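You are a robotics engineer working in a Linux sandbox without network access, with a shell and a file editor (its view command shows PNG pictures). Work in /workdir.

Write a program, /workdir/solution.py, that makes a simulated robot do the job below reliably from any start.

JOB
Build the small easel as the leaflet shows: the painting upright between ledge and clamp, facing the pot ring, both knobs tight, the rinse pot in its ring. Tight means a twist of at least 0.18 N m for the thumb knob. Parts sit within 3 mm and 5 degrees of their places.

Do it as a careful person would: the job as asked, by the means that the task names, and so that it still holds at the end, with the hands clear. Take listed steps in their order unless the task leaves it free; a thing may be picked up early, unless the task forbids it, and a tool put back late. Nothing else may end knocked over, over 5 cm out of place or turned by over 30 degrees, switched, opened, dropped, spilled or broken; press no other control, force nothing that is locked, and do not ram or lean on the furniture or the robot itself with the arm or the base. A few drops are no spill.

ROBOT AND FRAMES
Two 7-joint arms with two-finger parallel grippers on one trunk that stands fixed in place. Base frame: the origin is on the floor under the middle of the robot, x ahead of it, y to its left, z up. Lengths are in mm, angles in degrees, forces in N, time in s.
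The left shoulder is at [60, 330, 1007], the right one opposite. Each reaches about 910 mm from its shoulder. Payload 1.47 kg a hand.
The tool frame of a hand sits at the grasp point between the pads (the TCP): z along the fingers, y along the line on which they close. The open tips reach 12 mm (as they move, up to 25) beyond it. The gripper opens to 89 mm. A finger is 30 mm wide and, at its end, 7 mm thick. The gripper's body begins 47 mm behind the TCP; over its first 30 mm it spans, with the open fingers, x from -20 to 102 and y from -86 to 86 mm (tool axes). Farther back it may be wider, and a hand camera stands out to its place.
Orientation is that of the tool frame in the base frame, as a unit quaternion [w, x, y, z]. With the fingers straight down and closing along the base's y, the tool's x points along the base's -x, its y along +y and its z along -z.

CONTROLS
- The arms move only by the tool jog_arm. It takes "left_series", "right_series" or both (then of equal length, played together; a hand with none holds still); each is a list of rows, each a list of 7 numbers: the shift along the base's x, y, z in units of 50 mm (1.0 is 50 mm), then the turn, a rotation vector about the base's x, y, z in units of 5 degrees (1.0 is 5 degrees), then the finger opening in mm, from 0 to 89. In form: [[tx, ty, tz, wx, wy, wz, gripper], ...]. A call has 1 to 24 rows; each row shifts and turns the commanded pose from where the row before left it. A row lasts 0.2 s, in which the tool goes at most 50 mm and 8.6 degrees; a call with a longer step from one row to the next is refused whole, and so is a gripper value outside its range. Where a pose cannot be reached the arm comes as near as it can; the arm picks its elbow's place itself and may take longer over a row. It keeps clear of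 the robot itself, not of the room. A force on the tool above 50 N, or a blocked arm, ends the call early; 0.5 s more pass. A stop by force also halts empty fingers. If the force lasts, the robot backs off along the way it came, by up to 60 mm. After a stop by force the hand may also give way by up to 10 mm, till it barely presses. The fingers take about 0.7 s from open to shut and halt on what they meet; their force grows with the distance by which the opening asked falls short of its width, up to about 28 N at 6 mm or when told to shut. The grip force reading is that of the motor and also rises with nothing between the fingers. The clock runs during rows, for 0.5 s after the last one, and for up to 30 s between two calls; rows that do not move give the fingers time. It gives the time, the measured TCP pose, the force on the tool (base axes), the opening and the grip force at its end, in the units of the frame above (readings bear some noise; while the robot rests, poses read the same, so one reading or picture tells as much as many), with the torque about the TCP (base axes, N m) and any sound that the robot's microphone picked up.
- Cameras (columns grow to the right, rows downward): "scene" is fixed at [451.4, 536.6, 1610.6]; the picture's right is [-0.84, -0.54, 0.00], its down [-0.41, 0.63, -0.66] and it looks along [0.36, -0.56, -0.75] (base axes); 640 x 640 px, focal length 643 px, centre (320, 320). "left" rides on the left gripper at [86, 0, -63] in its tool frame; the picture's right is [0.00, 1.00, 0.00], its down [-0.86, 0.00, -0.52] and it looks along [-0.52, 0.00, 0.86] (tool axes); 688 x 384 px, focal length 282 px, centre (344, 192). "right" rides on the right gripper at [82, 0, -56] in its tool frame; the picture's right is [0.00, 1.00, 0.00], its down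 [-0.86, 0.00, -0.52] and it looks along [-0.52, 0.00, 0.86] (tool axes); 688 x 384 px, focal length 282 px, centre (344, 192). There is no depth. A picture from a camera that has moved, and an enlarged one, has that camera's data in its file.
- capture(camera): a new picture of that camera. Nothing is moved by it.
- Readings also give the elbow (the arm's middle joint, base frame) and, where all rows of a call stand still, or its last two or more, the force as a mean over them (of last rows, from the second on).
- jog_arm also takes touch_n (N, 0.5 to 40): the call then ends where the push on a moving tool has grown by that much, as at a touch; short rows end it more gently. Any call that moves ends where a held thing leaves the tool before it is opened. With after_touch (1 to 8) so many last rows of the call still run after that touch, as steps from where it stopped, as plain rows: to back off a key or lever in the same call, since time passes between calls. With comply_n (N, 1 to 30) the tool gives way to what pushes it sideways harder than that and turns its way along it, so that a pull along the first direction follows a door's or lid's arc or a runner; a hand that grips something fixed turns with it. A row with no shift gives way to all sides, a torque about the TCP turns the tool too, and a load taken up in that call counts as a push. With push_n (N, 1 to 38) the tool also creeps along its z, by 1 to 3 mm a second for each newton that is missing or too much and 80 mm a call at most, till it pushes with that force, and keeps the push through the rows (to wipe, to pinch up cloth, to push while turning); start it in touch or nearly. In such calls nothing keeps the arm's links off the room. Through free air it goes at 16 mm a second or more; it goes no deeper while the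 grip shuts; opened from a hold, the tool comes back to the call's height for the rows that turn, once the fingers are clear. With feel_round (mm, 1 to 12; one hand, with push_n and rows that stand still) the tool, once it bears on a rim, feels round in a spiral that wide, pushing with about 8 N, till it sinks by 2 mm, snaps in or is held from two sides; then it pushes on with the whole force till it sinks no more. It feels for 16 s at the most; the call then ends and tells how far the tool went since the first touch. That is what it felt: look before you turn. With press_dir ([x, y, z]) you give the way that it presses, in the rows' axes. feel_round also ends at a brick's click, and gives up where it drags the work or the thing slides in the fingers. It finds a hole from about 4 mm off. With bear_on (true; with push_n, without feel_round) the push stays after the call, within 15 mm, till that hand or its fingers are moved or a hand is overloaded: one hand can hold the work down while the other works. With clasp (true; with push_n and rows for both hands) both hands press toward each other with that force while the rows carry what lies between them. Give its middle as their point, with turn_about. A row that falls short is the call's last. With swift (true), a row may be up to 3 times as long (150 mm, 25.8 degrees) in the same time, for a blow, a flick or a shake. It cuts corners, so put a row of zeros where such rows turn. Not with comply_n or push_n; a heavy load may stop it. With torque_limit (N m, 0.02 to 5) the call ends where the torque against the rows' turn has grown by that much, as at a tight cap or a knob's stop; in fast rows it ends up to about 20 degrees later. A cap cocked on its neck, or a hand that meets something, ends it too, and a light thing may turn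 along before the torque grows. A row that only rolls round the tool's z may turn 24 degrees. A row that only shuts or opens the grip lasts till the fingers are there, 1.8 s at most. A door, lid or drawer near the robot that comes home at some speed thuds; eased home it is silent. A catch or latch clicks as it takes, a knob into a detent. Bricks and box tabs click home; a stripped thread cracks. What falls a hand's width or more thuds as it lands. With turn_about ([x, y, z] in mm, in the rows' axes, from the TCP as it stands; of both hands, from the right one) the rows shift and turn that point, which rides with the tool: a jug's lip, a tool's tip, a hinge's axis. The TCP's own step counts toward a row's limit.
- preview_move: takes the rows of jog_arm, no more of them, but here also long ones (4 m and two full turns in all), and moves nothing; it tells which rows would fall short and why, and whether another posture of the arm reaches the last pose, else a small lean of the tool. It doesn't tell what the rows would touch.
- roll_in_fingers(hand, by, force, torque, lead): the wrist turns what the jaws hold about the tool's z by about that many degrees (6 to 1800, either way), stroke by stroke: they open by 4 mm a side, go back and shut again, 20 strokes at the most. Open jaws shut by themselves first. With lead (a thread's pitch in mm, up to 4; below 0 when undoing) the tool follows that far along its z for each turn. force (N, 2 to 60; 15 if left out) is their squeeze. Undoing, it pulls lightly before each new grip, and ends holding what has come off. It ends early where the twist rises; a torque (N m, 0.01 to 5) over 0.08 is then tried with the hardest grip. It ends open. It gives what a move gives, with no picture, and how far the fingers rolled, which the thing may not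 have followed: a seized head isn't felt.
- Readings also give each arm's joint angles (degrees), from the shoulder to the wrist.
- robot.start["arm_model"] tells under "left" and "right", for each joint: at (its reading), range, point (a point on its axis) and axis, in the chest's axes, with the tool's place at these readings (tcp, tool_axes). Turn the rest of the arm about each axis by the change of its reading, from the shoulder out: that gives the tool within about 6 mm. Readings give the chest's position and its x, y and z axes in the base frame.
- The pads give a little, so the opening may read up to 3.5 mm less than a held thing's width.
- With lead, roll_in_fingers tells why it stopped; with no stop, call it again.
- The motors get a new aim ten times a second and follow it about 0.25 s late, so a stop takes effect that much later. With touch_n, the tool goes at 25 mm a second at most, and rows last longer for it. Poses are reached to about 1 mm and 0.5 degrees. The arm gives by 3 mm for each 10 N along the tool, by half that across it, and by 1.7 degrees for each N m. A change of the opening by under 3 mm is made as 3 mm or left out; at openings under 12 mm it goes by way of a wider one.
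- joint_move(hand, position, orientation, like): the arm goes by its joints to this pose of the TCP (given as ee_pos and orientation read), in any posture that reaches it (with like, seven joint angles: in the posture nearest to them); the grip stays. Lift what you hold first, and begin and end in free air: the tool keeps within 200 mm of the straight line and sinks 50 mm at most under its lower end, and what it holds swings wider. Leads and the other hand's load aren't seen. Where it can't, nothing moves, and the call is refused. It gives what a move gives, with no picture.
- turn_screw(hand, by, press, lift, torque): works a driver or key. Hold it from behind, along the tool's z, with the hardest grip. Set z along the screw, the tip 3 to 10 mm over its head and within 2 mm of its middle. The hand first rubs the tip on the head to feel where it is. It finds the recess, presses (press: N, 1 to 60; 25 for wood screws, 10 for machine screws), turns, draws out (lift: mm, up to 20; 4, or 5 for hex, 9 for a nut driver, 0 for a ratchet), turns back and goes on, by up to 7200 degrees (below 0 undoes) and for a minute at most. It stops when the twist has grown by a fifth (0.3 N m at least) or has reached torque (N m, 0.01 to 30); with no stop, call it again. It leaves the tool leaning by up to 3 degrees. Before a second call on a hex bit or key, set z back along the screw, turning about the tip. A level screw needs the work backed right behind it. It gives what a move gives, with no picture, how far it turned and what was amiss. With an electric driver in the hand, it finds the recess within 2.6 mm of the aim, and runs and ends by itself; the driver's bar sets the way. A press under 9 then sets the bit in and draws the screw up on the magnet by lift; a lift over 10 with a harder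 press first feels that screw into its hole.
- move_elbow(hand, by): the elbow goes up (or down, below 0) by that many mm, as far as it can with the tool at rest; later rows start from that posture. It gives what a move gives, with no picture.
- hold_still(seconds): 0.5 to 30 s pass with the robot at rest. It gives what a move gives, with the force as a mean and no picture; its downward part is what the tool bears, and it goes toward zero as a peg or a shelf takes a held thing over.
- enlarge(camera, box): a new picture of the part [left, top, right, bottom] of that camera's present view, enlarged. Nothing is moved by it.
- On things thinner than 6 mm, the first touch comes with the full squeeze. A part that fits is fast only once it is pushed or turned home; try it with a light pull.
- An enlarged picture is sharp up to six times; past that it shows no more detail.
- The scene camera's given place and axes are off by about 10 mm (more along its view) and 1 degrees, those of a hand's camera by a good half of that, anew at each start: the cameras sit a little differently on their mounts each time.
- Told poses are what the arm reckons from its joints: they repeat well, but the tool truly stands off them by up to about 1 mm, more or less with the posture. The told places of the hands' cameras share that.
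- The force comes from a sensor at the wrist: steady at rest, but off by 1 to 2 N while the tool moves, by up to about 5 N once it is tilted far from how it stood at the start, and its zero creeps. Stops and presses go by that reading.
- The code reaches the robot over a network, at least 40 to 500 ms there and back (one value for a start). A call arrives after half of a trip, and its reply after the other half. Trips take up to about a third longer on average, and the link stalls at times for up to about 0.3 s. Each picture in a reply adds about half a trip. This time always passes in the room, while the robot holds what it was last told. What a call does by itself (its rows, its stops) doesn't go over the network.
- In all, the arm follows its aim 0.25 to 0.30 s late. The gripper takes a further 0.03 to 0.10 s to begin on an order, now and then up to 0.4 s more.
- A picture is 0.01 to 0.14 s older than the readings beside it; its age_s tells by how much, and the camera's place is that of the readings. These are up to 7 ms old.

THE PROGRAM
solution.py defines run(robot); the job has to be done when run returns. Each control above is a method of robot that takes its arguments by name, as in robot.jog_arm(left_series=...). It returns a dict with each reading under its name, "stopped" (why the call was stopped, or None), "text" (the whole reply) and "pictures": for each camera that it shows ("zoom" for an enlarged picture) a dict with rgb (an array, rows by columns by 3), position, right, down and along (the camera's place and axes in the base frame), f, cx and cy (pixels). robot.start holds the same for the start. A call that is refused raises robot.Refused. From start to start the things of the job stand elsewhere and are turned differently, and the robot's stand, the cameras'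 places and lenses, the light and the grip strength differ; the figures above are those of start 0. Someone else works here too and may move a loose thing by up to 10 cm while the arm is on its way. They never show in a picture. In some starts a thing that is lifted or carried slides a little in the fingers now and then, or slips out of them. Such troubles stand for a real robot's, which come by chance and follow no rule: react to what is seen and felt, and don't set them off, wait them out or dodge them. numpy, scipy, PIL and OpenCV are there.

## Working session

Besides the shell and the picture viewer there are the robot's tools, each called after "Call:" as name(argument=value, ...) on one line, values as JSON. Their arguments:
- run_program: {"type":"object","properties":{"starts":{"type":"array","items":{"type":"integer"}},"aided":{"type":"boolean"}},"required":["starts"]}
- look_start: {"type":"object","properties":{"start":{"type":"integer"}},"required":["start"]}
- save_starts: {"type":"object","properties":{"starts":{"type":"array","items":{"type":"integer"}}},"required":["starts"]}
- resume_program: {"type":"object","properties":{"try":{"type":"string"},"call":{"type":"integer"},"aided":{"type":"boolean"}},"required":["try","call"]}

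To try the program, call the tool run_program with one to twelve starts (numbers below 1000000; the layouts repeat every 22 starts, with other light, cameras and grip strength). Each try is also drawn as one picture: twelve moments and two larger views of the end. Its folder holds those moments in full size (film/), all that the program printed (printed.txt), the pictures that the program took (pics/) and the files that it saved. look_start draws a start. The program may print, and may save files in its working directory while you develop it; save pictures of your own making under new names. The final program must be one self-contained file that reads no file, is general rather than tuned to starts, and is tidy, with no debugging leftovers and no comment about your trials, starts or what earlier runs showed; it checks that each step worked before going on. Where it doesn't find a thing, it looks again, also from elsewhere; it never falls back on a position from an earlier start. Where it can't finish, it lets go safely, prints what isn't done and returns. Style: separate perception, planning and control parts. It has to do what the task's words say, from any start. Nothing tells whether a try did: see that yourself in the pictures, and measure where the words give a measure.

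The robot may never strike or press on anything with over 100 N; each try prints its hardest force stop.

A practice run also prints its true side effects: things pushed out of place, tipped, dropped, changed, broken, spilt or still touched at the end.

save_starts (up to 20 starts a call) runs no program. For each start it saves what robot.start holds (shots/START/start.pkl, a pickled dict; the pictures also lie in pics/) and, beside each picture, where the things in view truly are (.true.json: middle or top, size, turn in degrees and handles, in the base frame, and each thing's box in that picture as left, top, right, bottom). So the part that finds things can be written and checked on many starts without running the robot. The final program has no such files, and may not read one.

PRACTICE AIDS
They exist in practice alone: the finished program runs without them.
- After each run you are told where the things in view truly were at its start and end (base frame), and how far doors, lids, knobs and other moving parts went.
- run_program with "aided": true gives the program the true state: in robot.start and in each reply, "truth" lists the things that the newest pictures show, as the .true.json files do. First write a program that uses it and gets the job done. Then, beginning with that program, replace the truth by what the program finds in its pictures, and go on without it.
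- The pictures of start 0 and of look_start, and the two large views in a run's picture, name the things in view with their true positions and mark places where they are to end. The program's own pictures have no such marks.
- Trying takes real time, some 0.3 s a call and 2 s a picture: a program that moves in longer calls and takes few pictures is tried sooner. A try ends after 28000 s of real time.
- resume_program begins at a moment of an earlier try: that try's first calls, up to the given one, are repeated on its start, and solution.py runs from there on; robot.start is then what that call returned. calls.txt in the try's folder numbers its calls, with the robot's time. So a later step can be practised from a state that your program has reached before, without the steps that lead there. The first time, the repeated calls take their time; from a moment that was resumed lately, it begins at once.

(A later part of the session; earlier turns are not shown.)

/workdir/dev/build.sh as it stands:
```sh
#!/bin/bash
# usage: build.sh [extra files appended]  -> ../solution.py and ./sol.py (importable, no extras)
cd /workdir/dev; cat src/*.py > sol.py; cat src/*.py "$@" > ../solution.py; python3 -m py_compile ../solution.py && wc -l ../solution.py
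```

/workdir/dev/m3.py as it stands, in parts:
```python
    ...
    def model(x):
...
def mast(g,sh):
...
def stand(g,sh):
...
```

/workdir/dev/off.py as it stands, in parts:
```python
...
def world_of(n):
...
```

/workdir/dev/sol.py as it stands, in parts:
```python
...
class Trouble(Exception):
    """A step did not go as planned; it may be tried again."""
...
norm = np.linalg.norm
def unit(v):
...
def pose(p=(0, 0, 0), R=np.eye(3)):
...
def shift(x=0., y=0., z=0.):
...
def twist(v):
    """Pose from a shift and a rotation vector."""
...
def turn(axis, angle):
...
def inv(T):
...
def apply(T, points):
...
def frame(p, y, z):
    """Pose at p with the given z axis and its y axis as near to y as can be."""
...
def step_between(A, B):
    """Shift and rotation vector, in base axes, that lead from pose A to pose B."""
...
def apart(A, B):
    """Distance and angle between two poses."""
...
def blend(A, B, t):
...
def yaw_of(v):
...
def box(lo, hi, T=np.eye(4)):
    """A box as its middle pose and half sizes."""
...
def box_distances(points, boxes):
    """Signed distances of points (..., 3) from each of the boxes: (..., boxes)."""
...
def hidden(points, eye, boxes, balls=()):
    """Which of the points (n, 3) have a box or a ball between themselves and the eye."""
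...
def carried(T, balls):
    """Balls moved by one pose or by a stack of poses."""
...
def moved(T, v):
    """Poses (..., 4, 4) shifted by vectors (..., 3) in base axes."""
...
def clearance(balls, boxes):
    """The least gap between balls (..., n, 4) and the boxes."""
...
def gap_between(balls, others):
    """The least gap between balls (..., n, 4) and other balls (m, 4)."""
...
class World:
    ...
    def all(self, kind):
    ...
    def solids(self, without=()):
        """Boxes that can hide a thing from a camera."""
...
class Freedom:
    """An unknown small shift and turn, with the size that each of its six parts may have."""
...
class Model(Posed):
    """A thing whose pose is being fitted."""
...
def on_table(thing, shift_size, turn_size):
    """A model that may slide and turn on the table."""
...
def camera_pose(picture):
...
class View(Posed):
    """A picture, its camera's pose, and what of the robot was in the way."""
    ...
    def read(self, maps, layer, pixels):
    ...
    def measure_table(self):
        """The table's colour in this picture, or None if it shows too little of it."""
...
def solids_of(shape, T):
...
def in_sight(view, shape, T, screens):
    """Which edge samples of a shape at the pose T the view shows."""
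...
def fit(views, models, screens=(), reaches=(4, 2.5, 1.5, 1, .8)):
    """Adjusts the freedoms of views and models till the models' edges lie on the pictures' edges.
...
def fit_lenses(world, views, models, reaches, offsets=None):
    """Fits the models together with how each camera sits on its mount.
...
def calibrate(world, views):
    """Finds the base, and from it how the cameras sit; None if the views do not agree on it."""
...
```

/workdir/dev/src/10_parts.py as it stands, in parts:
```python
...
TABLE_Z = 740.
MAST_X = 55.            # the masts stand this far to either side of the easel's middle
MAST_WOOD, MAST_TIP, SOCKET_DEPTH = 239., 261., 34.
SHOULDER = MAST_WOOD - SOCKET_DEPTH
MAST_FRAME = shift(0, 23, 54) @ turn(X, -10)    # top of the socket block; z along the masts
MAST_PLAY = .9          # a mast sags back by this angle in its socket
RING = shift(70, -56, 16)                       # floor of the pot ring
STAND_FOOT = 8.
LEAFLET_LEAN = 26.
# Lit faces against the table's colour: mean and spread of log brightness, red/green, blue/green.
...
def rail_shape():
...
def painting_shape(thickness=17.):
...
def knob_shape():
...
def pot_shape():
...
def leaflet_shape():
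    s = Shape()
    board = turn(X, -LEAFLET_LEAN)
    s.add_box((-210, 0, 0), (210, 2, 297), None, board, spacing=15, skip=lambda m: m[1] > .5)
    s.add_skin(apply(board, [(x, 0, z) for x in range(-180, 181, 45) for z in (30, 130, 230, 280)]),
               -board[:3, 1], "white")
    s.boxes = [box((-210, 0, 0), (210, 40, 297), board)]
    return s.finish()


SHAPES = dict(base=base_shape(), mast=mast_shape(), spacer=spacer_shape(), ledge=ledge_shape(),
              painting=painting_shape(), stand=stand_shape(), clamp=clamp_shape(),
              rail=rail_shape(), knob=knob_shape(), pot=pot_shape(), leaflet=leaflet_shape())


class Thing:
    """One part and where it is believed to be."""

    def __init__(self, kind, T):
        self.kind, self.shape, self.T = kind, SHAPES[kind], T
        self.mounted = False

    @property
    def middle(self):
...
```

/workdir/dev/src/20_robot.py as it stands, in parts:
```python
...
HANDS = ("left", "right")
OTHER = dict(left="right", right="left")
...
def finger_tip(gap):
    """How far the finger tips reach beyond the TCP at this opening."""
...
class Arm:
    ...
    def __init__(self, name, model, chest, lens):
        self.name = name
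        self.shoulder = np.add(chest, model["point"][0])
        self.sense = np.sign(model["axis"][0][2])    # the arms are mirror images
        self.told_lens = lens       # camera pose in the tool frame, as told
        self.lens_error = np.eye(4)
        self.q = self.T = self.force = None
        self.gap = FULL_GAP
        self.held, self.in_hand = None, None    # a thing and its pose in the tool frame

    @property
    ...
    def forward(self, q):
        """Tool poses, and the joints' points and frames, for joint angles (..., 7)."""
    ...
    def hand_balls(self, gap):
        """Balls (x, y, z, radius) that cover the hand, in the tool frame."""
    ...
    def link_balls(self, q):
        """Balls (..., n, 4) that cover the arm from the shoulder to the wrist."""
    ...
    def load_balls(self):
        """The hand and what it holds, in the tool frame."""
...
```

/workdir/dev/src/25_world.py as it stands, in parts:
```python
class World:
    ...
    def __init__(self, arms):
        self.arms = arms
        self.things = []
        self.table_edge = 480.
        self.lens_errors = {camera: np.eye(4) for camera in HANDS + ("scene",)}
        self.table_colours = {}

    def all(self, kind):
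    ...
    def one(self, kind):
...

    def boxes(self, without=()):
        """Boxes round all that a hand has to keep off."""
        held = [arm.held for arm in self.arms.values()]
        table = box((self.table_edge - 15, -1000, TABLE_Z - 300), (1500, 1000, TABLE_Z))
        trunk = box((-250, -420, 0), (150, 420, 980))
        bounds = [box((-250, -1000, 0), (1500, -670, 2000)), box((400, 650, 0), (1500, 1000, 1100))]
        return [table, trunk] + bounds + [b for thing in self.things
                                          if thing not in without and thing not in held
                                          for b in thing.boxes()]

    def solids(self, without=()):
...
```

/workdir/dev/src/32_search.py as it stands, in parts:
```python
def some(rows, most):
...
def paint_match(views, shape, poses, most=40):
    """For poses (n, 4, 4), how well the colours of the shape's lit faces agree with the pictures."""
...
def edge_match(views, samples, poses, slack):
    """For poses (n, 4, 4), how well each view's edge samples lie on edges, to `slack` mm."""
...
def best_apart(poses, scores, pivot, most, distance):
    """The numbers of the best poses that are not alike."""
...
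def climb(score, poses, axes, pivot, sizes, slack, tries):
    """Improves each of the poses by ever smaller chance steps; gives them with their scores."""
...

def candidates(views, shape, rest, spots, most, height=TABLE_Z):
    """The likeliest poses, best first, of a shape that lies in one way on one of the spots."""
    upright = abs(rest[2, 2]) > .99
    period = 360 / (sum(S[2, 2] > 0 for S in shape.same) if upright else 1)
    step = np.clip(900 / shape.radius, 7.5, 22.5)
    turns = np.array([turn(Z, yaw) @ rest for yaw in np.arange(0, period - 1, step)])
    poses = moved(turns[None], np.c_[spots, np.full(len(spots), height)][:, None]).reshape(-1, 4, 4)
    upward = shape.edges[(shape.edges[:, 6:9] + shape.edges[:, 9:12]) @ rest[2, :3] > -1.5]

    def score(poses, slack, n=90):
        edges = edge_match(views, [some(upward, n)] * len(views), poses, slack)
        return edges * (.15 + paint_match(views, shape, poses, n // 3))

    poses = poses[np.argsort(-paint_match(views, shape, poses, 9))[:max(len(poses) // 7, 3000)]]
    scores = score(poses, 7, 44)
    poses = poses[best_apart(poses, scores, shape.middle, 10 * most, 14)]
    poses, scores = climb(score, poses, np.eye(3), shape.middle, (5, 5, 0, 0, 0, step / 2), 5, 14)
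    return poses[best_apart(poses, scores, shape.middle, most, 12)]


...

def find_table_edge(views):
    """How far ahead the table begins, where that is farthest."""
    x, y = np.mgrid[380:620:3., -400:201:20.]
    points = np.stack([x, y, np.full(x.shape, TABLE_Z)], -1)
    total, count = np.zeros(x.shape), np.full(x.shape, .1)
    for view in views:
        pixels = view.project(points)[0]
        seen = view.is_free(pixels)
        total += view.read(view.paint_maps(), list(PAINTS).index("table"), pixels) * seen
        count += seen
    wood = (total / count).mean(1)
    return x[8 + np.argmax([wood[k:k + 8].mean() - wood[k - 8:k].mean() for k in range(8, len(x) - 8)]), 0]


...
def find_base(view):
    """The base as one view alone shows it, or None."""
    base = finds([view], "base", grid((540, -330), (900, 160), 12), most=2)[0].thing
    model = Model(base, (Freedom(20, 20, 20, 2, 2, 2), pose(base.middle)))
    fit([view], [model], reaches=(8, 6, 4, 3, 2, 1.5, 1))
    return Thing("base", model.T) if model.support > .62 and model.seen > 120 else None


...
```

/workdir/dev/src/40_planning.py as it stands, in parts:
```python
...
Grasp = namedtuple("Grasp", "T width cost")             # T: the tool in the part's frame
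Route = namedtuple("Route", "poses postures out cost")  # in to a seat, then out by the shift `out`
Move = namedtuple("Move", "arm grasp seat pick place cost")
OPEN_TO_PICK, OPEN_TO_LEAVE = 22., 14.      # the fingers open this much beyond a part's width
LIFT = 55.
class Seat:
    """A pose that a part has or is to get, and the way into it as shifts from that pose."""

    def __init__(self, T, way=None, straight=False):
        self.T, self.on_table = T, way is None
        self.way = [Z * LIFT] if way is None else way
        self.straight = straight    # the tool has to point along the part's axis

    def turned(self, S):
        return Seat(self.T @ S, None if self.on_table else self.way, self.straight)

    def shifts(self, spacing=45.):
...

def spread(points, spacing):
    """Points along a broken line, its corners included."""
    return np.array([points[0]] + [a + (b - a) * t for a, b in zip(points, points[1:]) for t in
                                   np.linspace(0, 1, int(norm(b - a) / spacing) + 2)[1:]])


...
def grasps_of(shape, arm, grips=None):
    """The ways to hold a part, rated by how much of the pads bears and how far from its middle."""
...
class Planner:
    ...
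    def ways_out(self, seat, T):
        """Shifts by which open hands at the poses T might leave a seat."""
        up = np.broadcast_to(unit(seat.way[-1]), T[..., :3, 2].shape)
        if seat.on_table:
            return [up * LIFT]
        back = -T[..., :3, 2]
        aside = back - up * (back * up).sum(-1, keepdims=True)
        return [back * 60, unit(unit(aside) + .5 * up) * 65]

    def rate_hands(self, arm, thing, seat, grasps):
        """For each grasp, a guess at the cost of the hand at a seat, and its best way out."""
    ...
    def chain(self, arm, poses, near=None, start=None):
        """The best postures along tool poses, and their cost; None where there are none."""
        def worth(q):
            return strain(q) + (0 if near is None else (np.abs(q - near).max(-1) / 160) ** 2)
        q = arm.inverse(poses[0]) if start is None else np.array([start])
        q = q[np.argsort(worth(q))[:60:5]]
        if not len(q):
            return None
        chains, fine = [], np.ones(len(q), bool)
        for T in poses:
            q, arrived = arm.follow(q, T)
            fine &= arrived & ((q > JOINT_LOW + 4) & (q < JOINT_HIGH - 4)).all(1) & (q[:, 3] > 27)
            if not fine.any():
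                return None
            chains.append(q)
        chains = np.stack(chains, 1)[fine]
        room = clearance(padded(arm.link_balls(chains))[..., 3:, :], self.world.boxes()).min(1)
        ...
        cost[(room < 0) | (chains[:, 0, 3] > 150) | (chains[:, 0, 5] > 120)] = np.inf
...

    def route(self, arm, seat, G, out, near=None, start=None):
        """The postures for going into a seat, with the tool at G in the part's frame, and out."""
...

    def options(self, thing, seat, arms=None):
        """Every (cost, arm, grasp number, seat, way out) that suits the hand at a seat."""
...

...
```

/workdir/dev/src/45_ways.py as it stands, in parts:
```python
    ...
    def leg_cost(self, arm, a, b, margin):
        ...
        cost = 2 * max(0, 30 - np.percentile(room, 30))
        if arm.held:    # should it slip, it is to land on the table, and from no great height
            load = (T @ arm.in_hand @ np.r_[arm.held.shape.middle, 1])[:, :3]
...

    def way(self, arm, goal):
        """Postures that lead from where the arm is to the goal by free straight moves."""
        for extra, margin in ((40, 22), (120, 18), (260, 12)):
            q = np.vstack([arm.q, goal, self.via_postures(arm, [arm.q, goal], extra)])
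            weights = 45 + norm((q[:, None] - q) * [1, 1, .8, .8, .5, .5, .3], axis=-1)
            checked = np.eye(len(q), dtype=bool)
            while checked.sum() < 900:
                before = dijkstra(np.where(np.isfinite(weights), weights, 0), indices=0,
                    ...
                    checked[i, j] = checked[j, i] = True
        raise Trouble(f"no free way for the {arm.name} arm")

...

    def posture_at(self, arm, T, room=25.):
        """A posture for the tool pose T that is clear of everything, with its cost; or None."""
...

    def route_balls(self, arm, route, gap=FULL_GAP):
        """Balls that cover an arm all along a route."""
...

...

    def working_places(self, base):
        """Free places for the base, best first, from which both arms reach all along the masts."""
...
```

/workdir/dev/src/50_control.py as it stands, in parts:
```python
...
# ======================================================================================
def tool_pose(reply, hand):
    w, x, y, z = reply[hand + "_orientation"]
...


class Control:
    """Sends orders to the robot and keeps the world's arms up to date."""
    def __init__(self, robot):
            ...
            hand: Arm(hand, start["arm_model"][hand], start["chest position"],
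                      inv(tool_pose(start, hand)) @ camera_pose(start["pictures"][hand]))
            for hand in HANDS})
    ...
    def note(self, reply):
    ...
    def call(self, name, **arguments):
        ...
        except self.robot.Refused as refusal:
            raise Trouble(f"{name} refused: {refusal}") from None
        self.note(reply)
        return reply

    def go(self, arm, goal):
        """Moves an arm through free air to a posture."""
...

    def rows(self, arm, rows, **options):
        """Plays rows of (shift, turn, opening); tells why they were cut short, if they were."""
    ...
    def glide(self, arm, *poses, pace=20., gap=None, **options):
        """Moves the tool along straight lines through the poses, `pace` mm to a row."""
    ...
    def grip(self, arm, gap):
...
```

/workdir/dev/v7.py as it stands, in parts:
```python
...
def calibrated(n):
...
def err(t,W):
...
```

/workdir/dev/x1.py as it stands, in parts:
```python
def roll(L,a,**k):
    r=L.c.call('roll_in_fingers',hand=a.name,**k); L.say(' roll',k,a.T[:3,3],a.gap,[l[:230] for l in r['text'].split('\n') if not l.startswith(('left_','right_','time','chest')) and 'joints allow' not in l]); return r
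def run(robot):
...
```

```bash
cd /workdir/dev; python3 - <<'E'
import re
def sub(path,a,b,cnt=1):
    s=open(path).read(); assert a in s,(path,a); open(path,'w').write(s.replace(a,b,cnt))
sub('src/10_parts.py','LEAFLET_LEAN = 26.','LEAFLET_LEAN = 30.')
sub('src/10_parts.py','(210, 2, 297), None','(210, 2, 302), None')
sub('src/10_parts.py','(210, 40, 297), board)]','(210, 40, 302), board)]')
s=open('src/32_search.py').read()
i=s.index('def candidates('); j=s.index('def find_table_edge')
new='''def candidates(views, shape, rest, spots, boxes, most):
    """The likeliest poses, best first, of a shape that rests on a spot and beside the boxes."""
    period = 360 / (sum(S[2, 2] > 0 for S in shape.same) if abs(rest[2, 2]) > .99 else 1)
    step = np.clip(900 / shape.radius, 7.5, 22.5)
    upward = shape.edges[(shape.edges[:, 6:9] + shape.edges[:, 9:12]) @ rest[2, :3] > -1.5]

    def score(poses, slack, n=90):
        edges = edge_match(views, [some(upward, n)] * len(views), poses, slack)
        return edges * (.15 + paint_match(views, shape, poses, n // 3))

    kept, scores = [], []
    for yaw in np.arange(0, period - 1, step):
        poses = moved(turn(Z, yaw) @ rest, spots)
        poses = poses[np.argsort(-paint_match(views, shape, poses, 9))[:max(len(spots) // 5, 300)]]
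        room = box_distances(carried(poses, some(shape.balls, 7))[..., :3], boxes).min((1, 2))
        kept.append(poses[room > -2])
        scores.append(score(kept[-1], 7, 44) if len(kept[-1]) else [])
    poses, scores = np.concatenate(kept), np.concatenate(scores)
    if not len(poses):
        return poses
    poses = poses[best_apart(poses, scores, shape.middle, 10 * most, 14)]
    poses, scores = climb(score, poses, np.eye(3), shape.middle, (5, 5, 0, 0, 0, step / 2), 5, 14)
    return poses[best_apart(poses, scores, shape.middle, most, 12)]


Find = namedtuple("Find", "weight quality share thing")
FOUND = .45     # the least quality, of 1, of a part that counts as seen


def judge(views, model, screens):
    """Fits a model and tells how well it then agrees with the views, and how much they show of it."""
    fit(views, [model], screens, (3, 2, 1.2))
    paint = paint_match(views, model.shape, model.T[None])[0]
    quality = model.support * min(1, .3 + .85 * paint) * model.seen / (model.seen + 8)
    share = model.seen / len(model.shape.edges)
    return Find((quality - .3) * share, quality, share, Thing(model.thing.kind, model.T))


def finds(views, kind, spots, known, rests=1, most=4):
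    """Where a part may rest on the spots, beside the known things; best first."""
    shape, found = SHAPES[kind], []
    boxes = [box((0, 0, 0), (1, 1, 1))] + [b for thing in known for b in thing.boxes()]
    screens = [b for thing in known for b in solids_of(thing.shape, thing.T)]
    for k, rest in enumerate(shape.rests[:rests]):
        level = spots + Z * STAND_FOOT * (kind == "painting" and k == 0)
        for T in candidates(some(views, 5), shape, rest, level, boxes, most):
            find = judge(views, on_table(Thing(kind, T), 4, 4), screens)
            if not any(overlap(find.thing, other) for other in known):
                found.append(find._replace(weight=find.weight - .04 * bool(k) * find.share))
    return sorted(found, key=lambda find: -find.weight)


def grid(lo, hi, step=9., height=TABLE_Z):
    return np.mgrid[lo[0]:hi[0]:step, lo[1]:hi[1]:step, height:height + 1].reshape(3, -1).T


def overlap(a, b):
    """Whether two things would take up the same room."""
    return min(clearance(carried(a.T, a.shape.balls), b.boxes()),
               clearance(carried(b.T, b.shape.balls), a.boxes())) < -4


def search(views, kinds, spots, known, rests=1):
    """Finds parts of these kinds (a kind is named once for each) that lie beside the known things."""
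    wanted, options, found = list(kinds), [], []
    for kind in dict.fromkeys(kinds):
        options += finds(views, kind, spots, known, rests, 3 + 2 * kinds.count(kind))
    for find in sorted(options, key=lambda find: -find.weight):
        if (find.thing.kind in wanted and find.quality > FOUND
                and not any(overlap(find.thing, other) for other in found)):
            wanted.remove(find.thing.kind)
            found.append(find.thing)
            find.thing.quality = find.quality
    return found


'''
s=s[:i]+new+s[j:]
s=s.replace('''    base = finds([view], "base", grid((540, -330), (900, 160), 12), most=2)[0].thing''','''    base = finds([view], "base", grid((540, -330), (900, 160), 12), [], most=2)[0].thing''')
open('src/32_search.py','w').write(s)
E
./build.sh; cat > v9.py <<'E'
from v7 import *
import resource
for n in map(int,sys.argv[1:]):
    w,views=calibrated(n); W=world_of(n); views=views[3:]; out=[]; t0=time.time()
    f=search(views,['leaflet'],grid((780,-100),(1200,400),16),w.things); w.things+=f; lf=[(t.T[:2,3],round(yaw_of(t.T[:,0])),round(t.quality,2)) for t in f]; t1=time.time()
    for kinds in(['ledge','clamp','painting'],['mast','mast','rail','pot'],['spacer','spacer','knob','knob']):
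        f=search(views,kinds,grid((490,-600),(1000,450)),w.things); w.things+=f
        out+=['%s %.2f(%.0f,%.0f)'%(t.kind[:3],t.quality,*err(t,W)) for t in f]
    print(n,len(w.things),len(views),*out,lf,find_table_edge(views),'%.0fs %.0fs'%(t1-t0,time.time()-t1),resource.getrusage(0).ru_maxrss//1024)
E
export OMP_NUM_THREADS=1 OPENBLAS_NUM_THREADS=1; (python3 v9.py 0 1 2 4 5 6 7 > /tmp/o1 2>&1 &  python3 v9.py 8 9 10 11 12 13 15 > /tmp/o2 2>&1; wait); cat /tmp/o1 /tmp/o2
```

```text
1471 ../solution.py
0 13 7 cla 0.94(1,0) led 0.75(1,0) pai 0.69(1,2) mas 0.87(1,0) mas 0.89(1,0) rai 0.85(1,0) pot 0.75(2,9) kno 0.75(1,11) kno 0.74(1,9) spa 0.74(1,1) spa 0.75(1,3) [(array([862. , 199.3]), -89, np.float64(0.5))] 482.0 3s 20s 303
1 12 7 cla 0.85(1,0) led 0.64(2,0) pai 0.70(1,0) mas 0.85(1,0) mas 0.69(2,0) pot 0.81(2,2) kno 0.75(1,11) kno 0.67(1,6) spa 0.77(1,2) spa 0.87(2,2) [(array([923.4, 154.5]), -85, np.float64(0.47))] 482.0 3s 21s 340
2 13 7 led 0.76(2,0) cla 0.89(2,0) pai 0.50(4,1) mas 0.88(2,1) mas 0.87(2,0) rai 0.91(2,0) pot 0.50(2,1) kno 0.83(2,4) spa 0.81(1,3) kno 0.82(2,6) spa 0.86(1,1) [(array([864.2, 168.3]), -87, np.float64(0.54))] 479.0 2s 20s 340
4 13 7 led 0.75(2,0) cla 0.72(1,0) pai 0.75(1,0) mas 0.78(2,0) mas 0.79(1,0) pot 0.59(1,7) rai 0.91(1,0) kno 0.77(1,1) kno 0.70(1,9) spa 0.76(0,1) spa 0.86(1,0) [(array([871.9, 272.6]), -72, np.float64(0.46))] 479.0 3s 20s 341
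5 12 6 pai 0.71(4,1) cla 0.90(1,0) led 0.52(0,0) mas 0.82(2,1) mas 0.64(0,0) rai 0.82(2,0) pot 0.53(1,3) kno 0.85(1,3) kno 0.74(0,2) spa 0.89(0,3) spa 0.88(0,0) [] 482.0 2s 22s 341
6 13 5 led 0.73(1,0) pai 0.71(3,0) cla 0.93(2,0) mas 0.85(1,0) mas 0.75(2,1) pot 0.70(1,4) rai 0.46(325,71) kno 0.83(1,0) kno 0.89(1,1) spa 0.89(2,1) spa 0.91(2,2) [(array([994.8,  92.2]), -88, np.float64(0.46))] 404.0 3s 22s 341
7 12 7 led 0.82(1,1) cla 0.94(0,0) pai 0.70(1,0) mas 0.84(1,0) pot 0.82(1,7) rai 0.93(1,0) kno 0.83(1,6) kno 0.78(1,2) spa 0.86(1,1) spa 0.86(1,1) [(array([899.3, 114.7]), -93, np.float64(0.49))] 482.0 2s 21s 341
8 12 7 led 0.74(1,0) cla 0.93(1,1) pai 0.84(2,1) mas 0.85(1,0) pot 0.65(1,3) rai 0.59(1,0) spa 0.83(1,1) kno 0.77(0,7) kno 0.71(1,2) spa 0.77(0,1) [(array([884.2, 190.9]), -92, np.float64(0.52))] 482.0 3s 21s 299
9 12 5 led 0.82(1,0) cla 0.89(2,0) pai 0.59(1,0) mas 0.89(1,0) mas 0.74(1,0) rai 0.53(83,75) kno 0.83(2,1) kno 0.82(2,6) spa 0.86(1,1) spa 0.86(1,0) [(array([904.8, 328.8]), -109, np.float64(0.54))] 482.0 2s 20s 327
10 12 5 led 0.70(1,0) pai 0.76(2,0) cla 0.86(1,0) mas 0.86(1,1) mas 0.80(0,0) pot 0.62(1,0) spa 0.84(1,2) spa 0.83(2,0) kno 0.76(1,7) kno 0.71(0,11) [(array([996.8,  81.1]), -71, np.float64(0.57))] 482.0 2s 21s 327
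11 13 6 led 0.71(1,0) cla 0.93(1,0) pai 0.68(3,1) mas 0.74(1,1) mas 0.82(1,1) rai 0.91(1,0) pot 0.73(1,10) kno 0.83(1,0) kno 0.77(1,9) spa 0.86(1,2) spa 0.89(2,0) [(array([893.2, 133.8]), -91, np.float64(0.51))] 482.0 3s 20s 333
12 13 7 led 0.78(1,1) cla 0.90(1,0) pai 0.64(2,0) mas 0.88(1,0) mas 0.87(1,0) pot 0.62(1,8) rai 0.96(1,0) kno 0.84(1,4) kno 0.85(1,6) spa 0.84(1,1) spa 0.74(1,2) [(array([1030.5,   78.3]), -84, np.float64(0.53))] 482.0 3s 23s 343
13 12 7 led 0.80(1,1) cla 0.97(2,0) pai 0.70(6,0) mas 0.90(2,0) pot 0.65(1,0) rai 0.91(1,0) kno 0.86(2,3) kno 0.83(1,11) spa 0.86(1,1) spa 0.89(1,1) [(array([868.1, 198.7]), -90, np.float64(0.48))] 482.0 3s 21s 343
15 12 7 led 0.73(1,1) cla 0.82(1,0) pai 0.71(1,1) mas 0.78(1,0) pot 0.69(1,7) rai 0.52(363,68) kno 0.73(2,5) kno 0.77(2,8) spa 0.78(2,1) spa 0.73(1,0) [(array([1000.7,   87.6]), -94, np.float64(0.47))] 482.0 2s 21s 347
```

```bash
cd /workdir/dev; python3 - <<'E'
s=open('src/10_parts.py').read()
s=s.replace('    s.boxes = [box((-210, 0, 0), (210, 40, 302), board)]\n','    s.boxes.append(box((-210, 0, 70), (210, 40, 302), board))\n')
open('src/10_parts.py','w').write(s)
E
./build.sh; cat > v10.py <<'E'
from v7 import *
ims=[]
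for n,kind in((7,'mast'),(8,'mast'),(13,'mast'),(15,'mast'),(1,'rail'),(9,'rail'),(9,'pot'),(15,'rail')):
    w,views=calibrated(n); W=world_of(n); views=views[3:]
    known=[t for t in W.things if t.kind in('ledge','clamp','painting')]+w.things
    f=finds(views,kind,grid((490,-600),(1000,450)),known,most=7)
    print(n,kind,*['%.2f/%.2f(%.0f,%.0f)'%(x.quality,x.share,*err(x.thing,W)) for x in f])
    for t in W.all(kind):
        j=judge(views,on_table(t,4,4),w.solids()); sh=t.shape
        print('   truth',t.middle,'%.2f/%.2f'%(j.quality,j.share),'paint',[round(paint_match([v],sh,t.T[None])[0],2) for v in views],'edge',edge_match(views,[some(sh.edges,44)]*len(views),t.T[None],7))
E
export OMP_NUM_THREADS=1 OPENBLAS_NUM_THREADS=1; python3 v10.py
```

```text
1471 ../solution.py
7 mast 0.84/4.42(1,0) 0.73/4.24(21,180) 0.61/4.35(2,180) 0.60/4.39(13,0) 0.56/4.14(39,0) 0.55/4.16(35,180) 0.51/4.05(55,0)
   truth [653.  76. 748.] 0.85/4.42 paint [np.float64(0.85), np.float64(0.7), np.float64(0.91), np.float64(0.89), np.float64(0.92), np.float64(0.67), np.float64(0.92)] edge [0.8]
   truth [ 670. -276.  748.] 0.80/3.31 paint [np.float64(0.3), np.float64(0.86), np.float64(0.24), np.float64(0.68), np.float64(0.82), np.float64(0.92), np.float64(0.56)] edge [0.8]
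8 mast 0.85/4.46(1,0) 0.71/4.39(21,180) 0.59/4.53(14,0) 0.59/4.42(14,0) 0.54/4.46(2,180) 0.51/4.57(18,180) 0.50/4.32(40,0)
   truth [685.  81. 748.] 0.86/4.46 paint [np.float64(0.88), np.float64(0.43), np.float64(0.92), np.float64(0.9), np.float64(0.9), np.float64(0.65), np.float64(0.83)] edge [0.9]
   truth [ 709. -278.  748.] 0.75/3.28 paint [np.float64(0.3), np.float64(0.92), np.float64(0.25), np.float64(0.53), np.float64(0.58), np.float64(0.92), np.float64(0.68)] edge [0.9]
13 mast 0.90/4.33(2,0) 0.74/4.22(23,180) 0.62/4.37(4,180) 0.57/4.18(29,0) 0.55/4.43(11,180) 0.56/3.96(74,0) 0.54/4.09(41,0)
   truth [686.  75. 748.] 0.89/4.33 paint [np.float64(0.79), np.float64(0.75), np.float64(0.87), np.float64(0.9), np.float64(0.91), np.float64(0.92), np.float64(0.92)] edge [0.9]
   truth [ 687. -245.  748.] 0.77/3.90 paint [np.float64(0.23), np.float64(0.75), np.float64(0.2), np.float64(0.49), np.float64(0.64), np.float64(0.92), np.float64(0.53)] edge [0.9]
15 mast 0.78/4.21(1,0) 0.70/3.94(22,180) 0.59/4.05(2,180) 0.50/4.08(27,0) 0.52/3.69(55,1) 0.53/3.22(77,180) 0.47/3.60(69,1)
   truth [668.  74. 748.] 0.80/4.21 paint [np.float64(0.87), np.float64(0.83), np.float64(0.92), np.float64(0.88), np.float64(0.9), np.float64(0.91), np.float64(0.92)] edge [0.9]
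   truth [ 726. -265.  748.] 0.66/3.28 paint [np.float64(0.42), np.float64(0.79), np.float64(0.24), np.float64(0.29), np.float64(0.72), np.float64(0.92), np.float64(0.76)] edge [0.9]
1 rail 0.40/0.96(179,72) 0.39/1.01(187,72) 0.36/0.92(173,72) 0.34/1.07(200,72) 0.32/1.63(17,1) 0.25/1.35(311,84) 0.21/1.34(302,81)
   truth [ 662. -456.  747.] 0.74/1.82 paint [np.float64(0.3), np.float64(0.3), np.float64(0.3), np.float64(0.3), np.float64(0.3), np.float64(0.87), np.float64(0.48)] edge [0.8]
9 rail 0.40/1.83(165,17) 0.38/1.83(164,17) 0.58/0.34(83,75) 0.50/0.45(206,74) 0.32/2.02(164,18) 0.32/1.67(168,15)
   truth [ 642. -458.  747.] 0.43/1.00 paint [np.float64(0.3), np.float64(0.3), np.float64(0.81), np.float64(0.3), np.float64(0.1)] edge [0.7]
9 pot 0.49/1.64(2,1) 0.38/1.63(4,9) 0.38/0.82(293,5) 0.38/0.82(290,10) 0.34/0.83(306,9) 0.31/2.90(183,11) 0.23/0.89(287,8)
   truth [741. 250. 765.] 0.54/1.64 paint [np.float64(0.51), np.float64(0.3), np.float64(0.3), np.float64(0.3), np.float64(0.26)] edge [0.9]
15 rail 0.57/0.57(377,68) 0.51/0.70(362,68) 0.51/0.66(368,68) 0.56/0.46(384,68) 0.30/2.99(556,18) 0.29/3.15(555,20) 0.26/3.20(555,18)
   truth [ 596. -448.  747.] 0.74/1.33 paint [np.float64(0.3), np.float64(0.3), np.float64(0.3), np.float64(0.3), np.float64(0.3), np.float64(0.59), np.float64(0.54)] edge [0.8]
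```

```bash
cd /workdir/dev; python3 - <<'E'
s=open('src/32_search.py').read()
i=s.index('def search('); j=s.index('def find_table_edge')
s=s[:i]+'''def search(views, kinds, spots, known, rests=1):
    """Finds parts of these kinds (a kind is named once for each) that lie beside the known things."""
    wanted, found = list(kinds), []
    while wanted:
        best = [find for kind in dict.fromkeys(wanted)
                for find in finds(views, kind, spots, known + found, rests)[:1]
                if find.quality > FOUND and find.share > .8]
        if not best:
            break
        for find in sorted(best, key=lambda find: -find.weight):
            if not any(overlap(find.thing, other) for other in found):
                wanted.remove(find.thing.kind)
                found.append(find.thing)
                find.thing.quality = find.quality
    return found


'''+s[j:]
s=s.replace('candidates(some(views, 5), shape','candidates(views, shape')
open('src/32_search.py','w').write(s)
E
./build.sh; export OMP_NUM_THREADS=1 OPENBLAS_NUM_THREADS=1; (python3 v9.py 0 1 2 4 5 6 7 > /tmp/o1 2>&1 &  python3 v9.py 8 9 10 11 12 13 15 > /tmp/o2 2>&1; wait); cat /tmp/o1 /tmp/o2
```

```text
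1474 ../solution.py
0 13 7 cla 0.94(1,0) led 0.75(1,0) pai 0.62(1,1) mas 0.87(1,0) rai 0.85(1,0) pot 0.75(2,6) mas 0.89(1,0) kno 0.74(1,10) spa 0.72(1,2) kno 0.75(1,8) spa 0.77(1,3) [(array([864.9, 206.5]), -90, np.float64(0.67))] 482.0 3s 40s 282
1 13 7 led 0.64(2,0) cla 0.85(1,0) pai 0.70(1,0) mas 0.83(1,0) pot 0.81(2,9) rai 0.76(1,0) mas 0.70(2,0) kno 0.75(1,10) spa 0.74(1,2) kno 0.66(1,5) spa 0.86(2,4) [(array([928.7, 149.6]), -86, np.float64(0.83))] 482.0 3s 39s 367
2 13 7 led 0.76(2,0) cla 0.88(2,0) pai 0.58(1,0) mas 0.89(2,1) rai 0.91(2,0) pot 0.55(2,1) mas 0.88(2,0) kno 0.83(2,2) spa 0.81(1,3) spa 0.87(1,0) kno 0.82(2,5) [(array([878.7, 189. ]), -85, np.float64(0.68))] 479.0 3s 39s 368
4 13 7 led 0.70(1,0) cla 0.72(1,0) pai 0.74(1,0) mas 0.79(2,0) pot 0.62(1,11) rai 0.93(1,0) mas 0.78(1,0) kno 0.79(1,7) spa 0.78(0,0) kno 0.70(1,4) spa 0.87(1,0) [(array([903.1, 235.3]), -71, np.float64(0.74))] 479.0 3s 36s 370
5 12 6 pai 0.76(2,0) cla 0.90(1,0) led 0.51(0,0) mas 0.83(2,0) rai 0.82(2,0) mas 0.64(0,0) kno 0.87(1,3) spa 0.89(0,3) kno 0.76(0,1) spa 0.87(0,0) [(array([908.4, 170.4]), -98, np.float64(0.73))] 482.0 3s 33s 370
6 12 5 led 0.73(1,0) pai 0.70(3,0) mas 0.84(1,0) pot 0.70(1,6) rai 0.46(325,71) mas 0.75(2,1) kno 0.85(1,3) spa 0.89(2,1) kno 0.88(1,10) spa 0.91(2,1) [(array([1006.8,   83.5]), -90, np.float64(0.65))] 404.0 2s 31s 370
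7 13 7 led 0.82(1,1) cla 0.94(0,0) pai 0.70(1,0) mas 0.84(1,0) pot 0.83(1,8) rai 0.93(1,0) mas 0.80(1,0) kno 0.80(1,1) spa 0.86(1,1) kno 0.82(1,10) spa 0.87(1,1) [(array([905.9, 109.7]), -95, np.float64(0.78))] 482.0 3s 38s 370
8 13 7 led 0.74(1,0) cla 0.92(1,1) pai 0.84(2,1) mas 0.85(1,0) pot 0.63(1,9) rai 0.86(1,0) mas 0.76(2,0) spa 0.83(1,1) kno 0.76(0,2) kno 0.71(2,9) spa 0.78(0,2) [(array([888.1, 190.1]), -94, np.float64(0.63))] 482.0 3s 40s 282
9 11 5 led 0.82(1,0) cla 0.90(2,0) pai 0.66(2,2) mas 0.89(1,0) mas 0.74(1,0) rai 0.50(165,16) kno 0.83(2,4) spa 0.86(1,1) kno 0.81(2,0) [(array([916.3, 311.8]), -109, np.float64(0.51))] 482.0 3s 33s 350
10 12 5 led 0.70(1,0) pai 0.75(2,0) cla 0.86(1,0) mas 0.86(1,1) pot 0.62(1,2) mas 0.76(0,0) spa 0.84(1,2) kno 0.76(1,7) spa 0.83(2,1) kno 0.70(0,6) [(array([1001.4,   98.9]), -70, np.float64(0.64))] 482.0 2s 32s 350
11 12 6 led 0.69(1,0) cla 0.93(1,0) pai 0.67(1,1) mas 0.74(1,1) rai 0.90(1,0) pot 0.74(1,9) mas 0.84(1,1) kno 0.83(1,2) spa 0.86(1,1) kno 0.77(1,4) [(array([897.6, 128. ]), -92, np.float64(0.66))] 482.0 3s 33s 350
12 13 7 led 0.78(1,1) cla 0.90(1,0) pai 0.65(2,0) mas 0.89(1,0) pot 0.62(1,5) rai 0.96(1,0) mas 0.87(1,0) kno 0.84(1,1) spa 0.84(1,1) kno 0.85(1,7) spa 0.69(1,0) [(array([1045.6,  103.3]), -84, np.float64(0.6))] 482.0 3s 38s 350
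13 12 7 led 0.79(1,1) cla 0.97(2,0) pai 0.93(1,0) mas 0.89(2,0) pot 0.65(1,9) rai 0.91(1,0) mas 0.76(2,0) kno 0.84(2,4) spa 0.85(1,1) kno 0.85(1,3) [(array([870.3, 199. ]), -92, np.float64(0.7))] 482.0 3s 36s 369
15 13 7 led 0.73(1,1) cla 0.82(1,0) pai 0.68(4,1) mas 0.78(1,0) pot 0.70(1,9) rai 0.75(2,0) mas 0.68(1,0) kno 0.72(2,7) spa 0.79(2,0) kno 0.78(2,9) spa 0.79(1,2) [(array([1014.8,  110.9]), -95, np.float64(0.58))] 482.0 3s 39s 369
```

```bash
cd /workdir/dev; python3 - <<'E'
def sub(path,a,b,cnt=1):
    s=open(path).read(); assert a in s,(path,a); open(path,'w').write(s.replace(a,b,cnt))
# ---- parts
sub('src/10_parts.py','''MAST_WOOD, MAST_TIP, SOCKET_DEPTH = 239., 261., 34.
SHOULDER = MAST_WOOD - SOCKET_DEPTH
''','''MAST_WOOD, MAST_TIP = 239., 261.                # from a mast's foot to its shoulder and stud's tip
HEIGHTS = dict(spacer=33., ledge=59., painting=73., clamp=197., rail=239., knob=253.)   # likewise
''')
sub('src/10_parts.py','''STAND_FOOT = 8.
''','''RING_GRIPS = [(axis, 57, [apply(RING, (0, 0, 8))]) for axis in (X, Y)]
PLATE, STAND_FOOT = 16., 8.                     # heights above the table
''')
sub('src/10_parts.py','''rail=rail_shape(), knob=knob_shape(), pot=pot_shape(), leaflet=leaflet_shape())
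''','''rail=rail_shape(), knob=knob_shape(), pot=pot_shape(), leaflet=leaflet_shape())
SQUEEZED_PAINTING = painting_shape(11.)     # the canvas gives in the grip
KIT = (["clamp", "ledge", "painting"], ["mast", "mast", "rail", "pot"],
       ["spacer", "spacer", "knob", "knob"])    # from the easiest to find to the hardest
''')
sub('src/10_parts.py','''        self.mounted = False

''','''        self.place = None       # the number of its seat, once it is mounted

    @property
    def mounted(self):
        return self.place is not None

''')
# ---- world
sub('src/25_world.py','''        self.table_edge = 480.
''','''        self.table_edge = 480.
        self.unseen = [box((470, -700, TABLE_Z), (1500, 600, TABLE_Z + 150)),
                       box((790, -700, TABLE_Z), (1500, 600, TABLE_Z + 300))]
''')
sub('src/25_world.py','''    def boxes(self, without=()):
        """Boxes round all that a hand has to keep off."""
        held = [arm.held for arm in self.arms.values()]
''','''    def standing(self, without=()):
        """The things that no hand holds."""
        held = [arm.held for arm in self.arms.values()]
        return [thing for thing in self.things if thing not in held and thing not in without]

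    def missing(self):
        """The kinds of the kit's parts that are not found, in the kit's groups."""
        groups = [[kind for k, kind in enumerate(kinds) if kinds[:k + 1].count(kind) > len(self.all(kind))]
                  for kinds in KIT]
        return [kinds for kinds in groups if kinds]

    def boxes(self, without=()):
        """Boxes round all that a hand has to keep off."""
''')
sub('src/25_world.py','''        return [table, trunk] + bounds + [b for thing in self.things
                                          if thing not in without and thing not in held
                                          for b in thing.boxes()]
''','''        things = [b for thing in self.standing(without) for b in thing.boxes()]
        return [table, trunk] + bounds + self.unseen + things
''')
# ---- planning
sub('src/40_planning.py','''Move = namedtuple("Move", "arm grasp seat pick place cost")
''','''Move = namedtuple("Move", "arm thing grasp seat pick place cost hook", defaults=[None])
''')
sub('src/40_planning.py','''    def __init__(self, T, way=None, straight=False):
        self.T, self.on_table = T, way is None
        self.way = [Z * LIFT] if way is None else way
        self.straight = straight    # the tool has to point along the part's axis

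    def turned(self, S):
        return Seat(self.T @ S, None if self.on_table else self.way, self.straight)
''','''    def __init__(self, T, way=(Z * LIFT,), on_table=True, straight=False):
        self.T, self.way, self.on_table = T, list(way), on_table
        self.straight = straight    # the tool has to point along the part's axis
        self.up = unit(way[-1])

    def turned(self, S):
        return Seat(self.T @ S, self.way, self.on_table, self.straight)
''')
sub('src/40_planning.py','''def spread(points, spacing):''','''def seat_for(world, kind, number):
    """The seat of a part on the easel as it now stands; there are two each for some kinds."""
    base = world.one("base").T
    if kind == "pot":
        return Seat(base @ RING, [Z * 40, Z * 20], False)
    if kind == "mast":
        T = (base @ MAST_FRAME @ shift(MAST_X * (1, -1)[number], 0, -17) @ turn(X, -MAST_PLAY)
             @ shift(z=-16.7))
        return Seat(T, [T[:3, 2] * 62, T[:3, 2] * 41], False)
    masts = {mast.place: mast.T for mast in world.all("mast") if mast.mounted}
    feet, marks = (np.array([apply(masts[k], Z * z) for k in (0, 1)])
                   for z in (0, max(HEIGHTS[kind], MAST_WOOD)))
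    if kind in ("spacer", "knob"):
        feet, marks = feet[[number]], marks[[number]]
    up = unit(marks.mean(0) - feet.mean(0))
    T = frame(feet.mean(0) + up * HEIGHTS[kind], base[:3, 1], up)
    if kind == "painting":
        return Seat(T @ shift(y=-18), [up * 35 - T[:3, 1] * 25, up * 15], False)
    clear = MAST_TIP + 6 - HEIGHTS[kind]
    return Seat(T, [up * (clear + 16), up * clear], False, kind == "knob")


def spread(points, spacing):''')
sub('src/40_planning.py','''up = np.broadcast_to(unit(seat.way[-1]), T''','''up = np.broadcast_to(seat.up, T''')
s=open('src/40_planning.py').read()
i=s.index('    def options(self')
s=s[:i]+'''    def options(self, arm, thing, seat, grasps):
        """Every (cost, grasp, way out) that suits the hand at a seat, best first."""
        cost, outs = self.rate_hands(arm, thing, seat, grasps)
        return sorted(((cost[k] + grasps[k].cost, grasps[k], outs[k])
                       for k in np.flatnonzero(np.isfinite(cost))), key=lambda option: option[0])

    def direct_move(self, thing, seat, origin=None, grasps=None, enough=8):
        """The best way to bring a part into a seat with one grasp, or None."""
        origin, pairs = origin or Seat(thing.T), []
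        for arm in self.world.arms.values():
            picks = self.options(arm, thing, origin, grasps or self.grasps(thing))[:400]
            for S in thing.shape.same if picks else []:
                goal = seat.turned(S)
                cost, outs = self.rate_hands(arm, thing, goal, [pick[1] for pick in picks])
                pairs += [(picks[k][0] + cost[k], arm, picks[k][1], goal, picks[k][2], outs[k])
                          for k in np.flatnonzero(np.isfinite(cost))]
        moves, tried = [], []
        for guess, arm, grasp, goal, up, out in sorted(pairs, key=lambda pair: pair[0]):
            ends = np.r_[(origin.T @ grasp.T)[:3, :3].ravel(), (goal.T @ grasp.T)[:3, :3].ravel(),
                         grasp.T[:3, 3] / 150, arm.sense]
            if tried and norm(np.array(tried) - ends, axis=1).min() < .2:
                continue
            tried.append(ends)
            pick = self.route(arm, origin, grasp.T, up)
            place = pick and self.route(arm, goal, grasp.T, out, near=pick.postures[-1])
            if place:
                moves.append(Move(arm, thing, grasp, goal, pick, place, guess + pick.cost + place.cost))
            if len(moves) >= enough or len(tried) >= 60:
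                break
        return min(moves, key=lambda move: move.cost, default=None)

    def placing(self, arm, seat):
        """The move that brings what an arm holds into a seat, or None."""
        grasp = Grasp(inv(arm.in_hand), arm.gap, 0.)
        for cost, _, out in self.options(arm, arm.held, seat, [grasp]):
            place = self.route(arm, seat, grasp.T, out, near=arm.q)
            return place and Move(arm, arm.held, grasp, seat, None, place, cost + place.cost)
        return None

    def spare_places(self, thing, most=30):
        """Poses on free parts of the table, those in easy reach of both arms first."""
        shape, boxes = thing.shape, self.world.boxes(without=[thing])[1:]
        spots = grid((self.world.table_edge + 50, -520), (800, 340), 20)
        reach = np.max([norm(spots - arm.shoulder, axis=1) for arm in self.world.arms.values()], 0)
        rests = shape.rests[:1] if apart(pose(R=thing.T[:3, :3]), shape.rests[0])[1] < 0 else shape.rests
        places = []
        for spot in spots[np.argsort(reach)]:
            T = (pose(spot) @ turn(Z, self.chance.uniform(0, 360))
                 @ rests[self.chance.integers(len(rests)) * (len(places) % 2)])
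            balls = carried(T, shape.balls)
            if (balls[:, 0].min() > self.world.table_edge + 25 and clearance(balls, boxes) > 30
                    and all(sum(apart(T, other)) > 50 for other in places)):
                places.append(T)
                if len(places) == most:
                    break
        return places

    def relay(self, thing, seat):
        """A move to a place on the table from which a part can be brought into its seat, or None."""
        def uprightness(T):
            return max((T @ S)[2, :3] @ thing.shape.rests[0][2, :3] for S in thing.shape.same)
        righting = None
        for T in self.spare_places(thing):
            first = self.direct_move(thing, Seat(T), enough=3)
            if first and self.direct_move(thing, seat, Seat(T), enough=1):
                return first
            if first and uprightness(T) > uprightness(thing.T) + .5:
                righting = righting or first
        return righting

    def putting_down(self, arm):
        """A move that sets down what an arm holds on a free part of the table, or None."""
        for T in self.spare_places(arm.held, 120):
            for S in arm.held.shape.same:
                move = self.placing(arm, Seat(T @ S))
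                if move:
                    return move
        return None

    def towing(self, base):
        """A move that drags the base by its ring toward the robot, or None."""
        boxes = self.world.boxes(without=[base])[1:]
        grasps = grasps_of(base.shape, self.world.arms["left"], RING_GRIPS)
        goals = [moved(base.T, (-60, y, 0)) for y in (0, 10, -10, 20, -20)]
        goal = max(goals, key=lambda T: min(clearance(carried(T, base.shape.balls), boxes), 15))
        return self.direct_move(base, Seat(goal), grasps=grasps)

    def hook(self, move, front, tilt):
        """The route on which the far finger tips the painting forward into a move's grasp."""
        arm, T, G = move.arm, move.thing.T, move.grasp.T
        others, best = self.world.boxes(without=[move.thing]), None
        dip = 130 - apply(G, [(x, 0, finger_tip(50)) for x in (-16, 16)])[:, 2].min()
        corner = shift(0, -front * 8.5, 130)
        for pitch, gap in itertools.product(tilt + np.arange(0, 36, 6), (44, 56, 68, 80)):
            start = (T @ corner @ turn(X, -front * pitch) @ inv(corner)
                     @ moved(G, (0, front * (gap / 2 - 11), dip - 17)))
            poses = [moved(start, Z * z) for z in (LIFT, 25, 10)]
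            poses = np.array(poses + [blend(start, move.pick.poses[-3], t) for t in np.linspace(0, 1, 5)]
                             + list(move.pick.poses[-2:]))
            hand = carried(poses, arm.hand_balls(gap))
            if clearance(hand[:4], move.thing.boxes()).min() > 1.5 and clearance(hand, others).min() > 10:
                found = self.chain(arm, poses, near=move.pick.postures[0])
                if found and (not best or found[1] + pitch / 30 + gap / 60 < best[0].cost):
                    best = Route(poses, found[0], move.pick.out, found[1] + pitch / 30 + gap / 60), gap
        return best

    def tilting_move(self, painting, seat):
        """The move for a painting that is out of reach till it is tipped forward with its stand."""
        to_robot = self.world.arms["right"].shoulder - painting.middle
        front = np.sign(to_robot @ painting.T[:3, 1])
        pivot, moves = shift(0, front * 35, -STAND_FOOT), []
        for tilt in range(6, 33, 4):
            T = painting.T @ pivot @ turn(X, -front * tilt) @ inv(pivot)
            move = self.direct_move(painting, seat, Seat(T, [T[:3, 2] * LIFT]), enough=4)
            hook = move and self.hook(move, front, tilt)
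            if hook:
                cost = move.cost - move.pick.cost + hook[0].cost + tilt / 8
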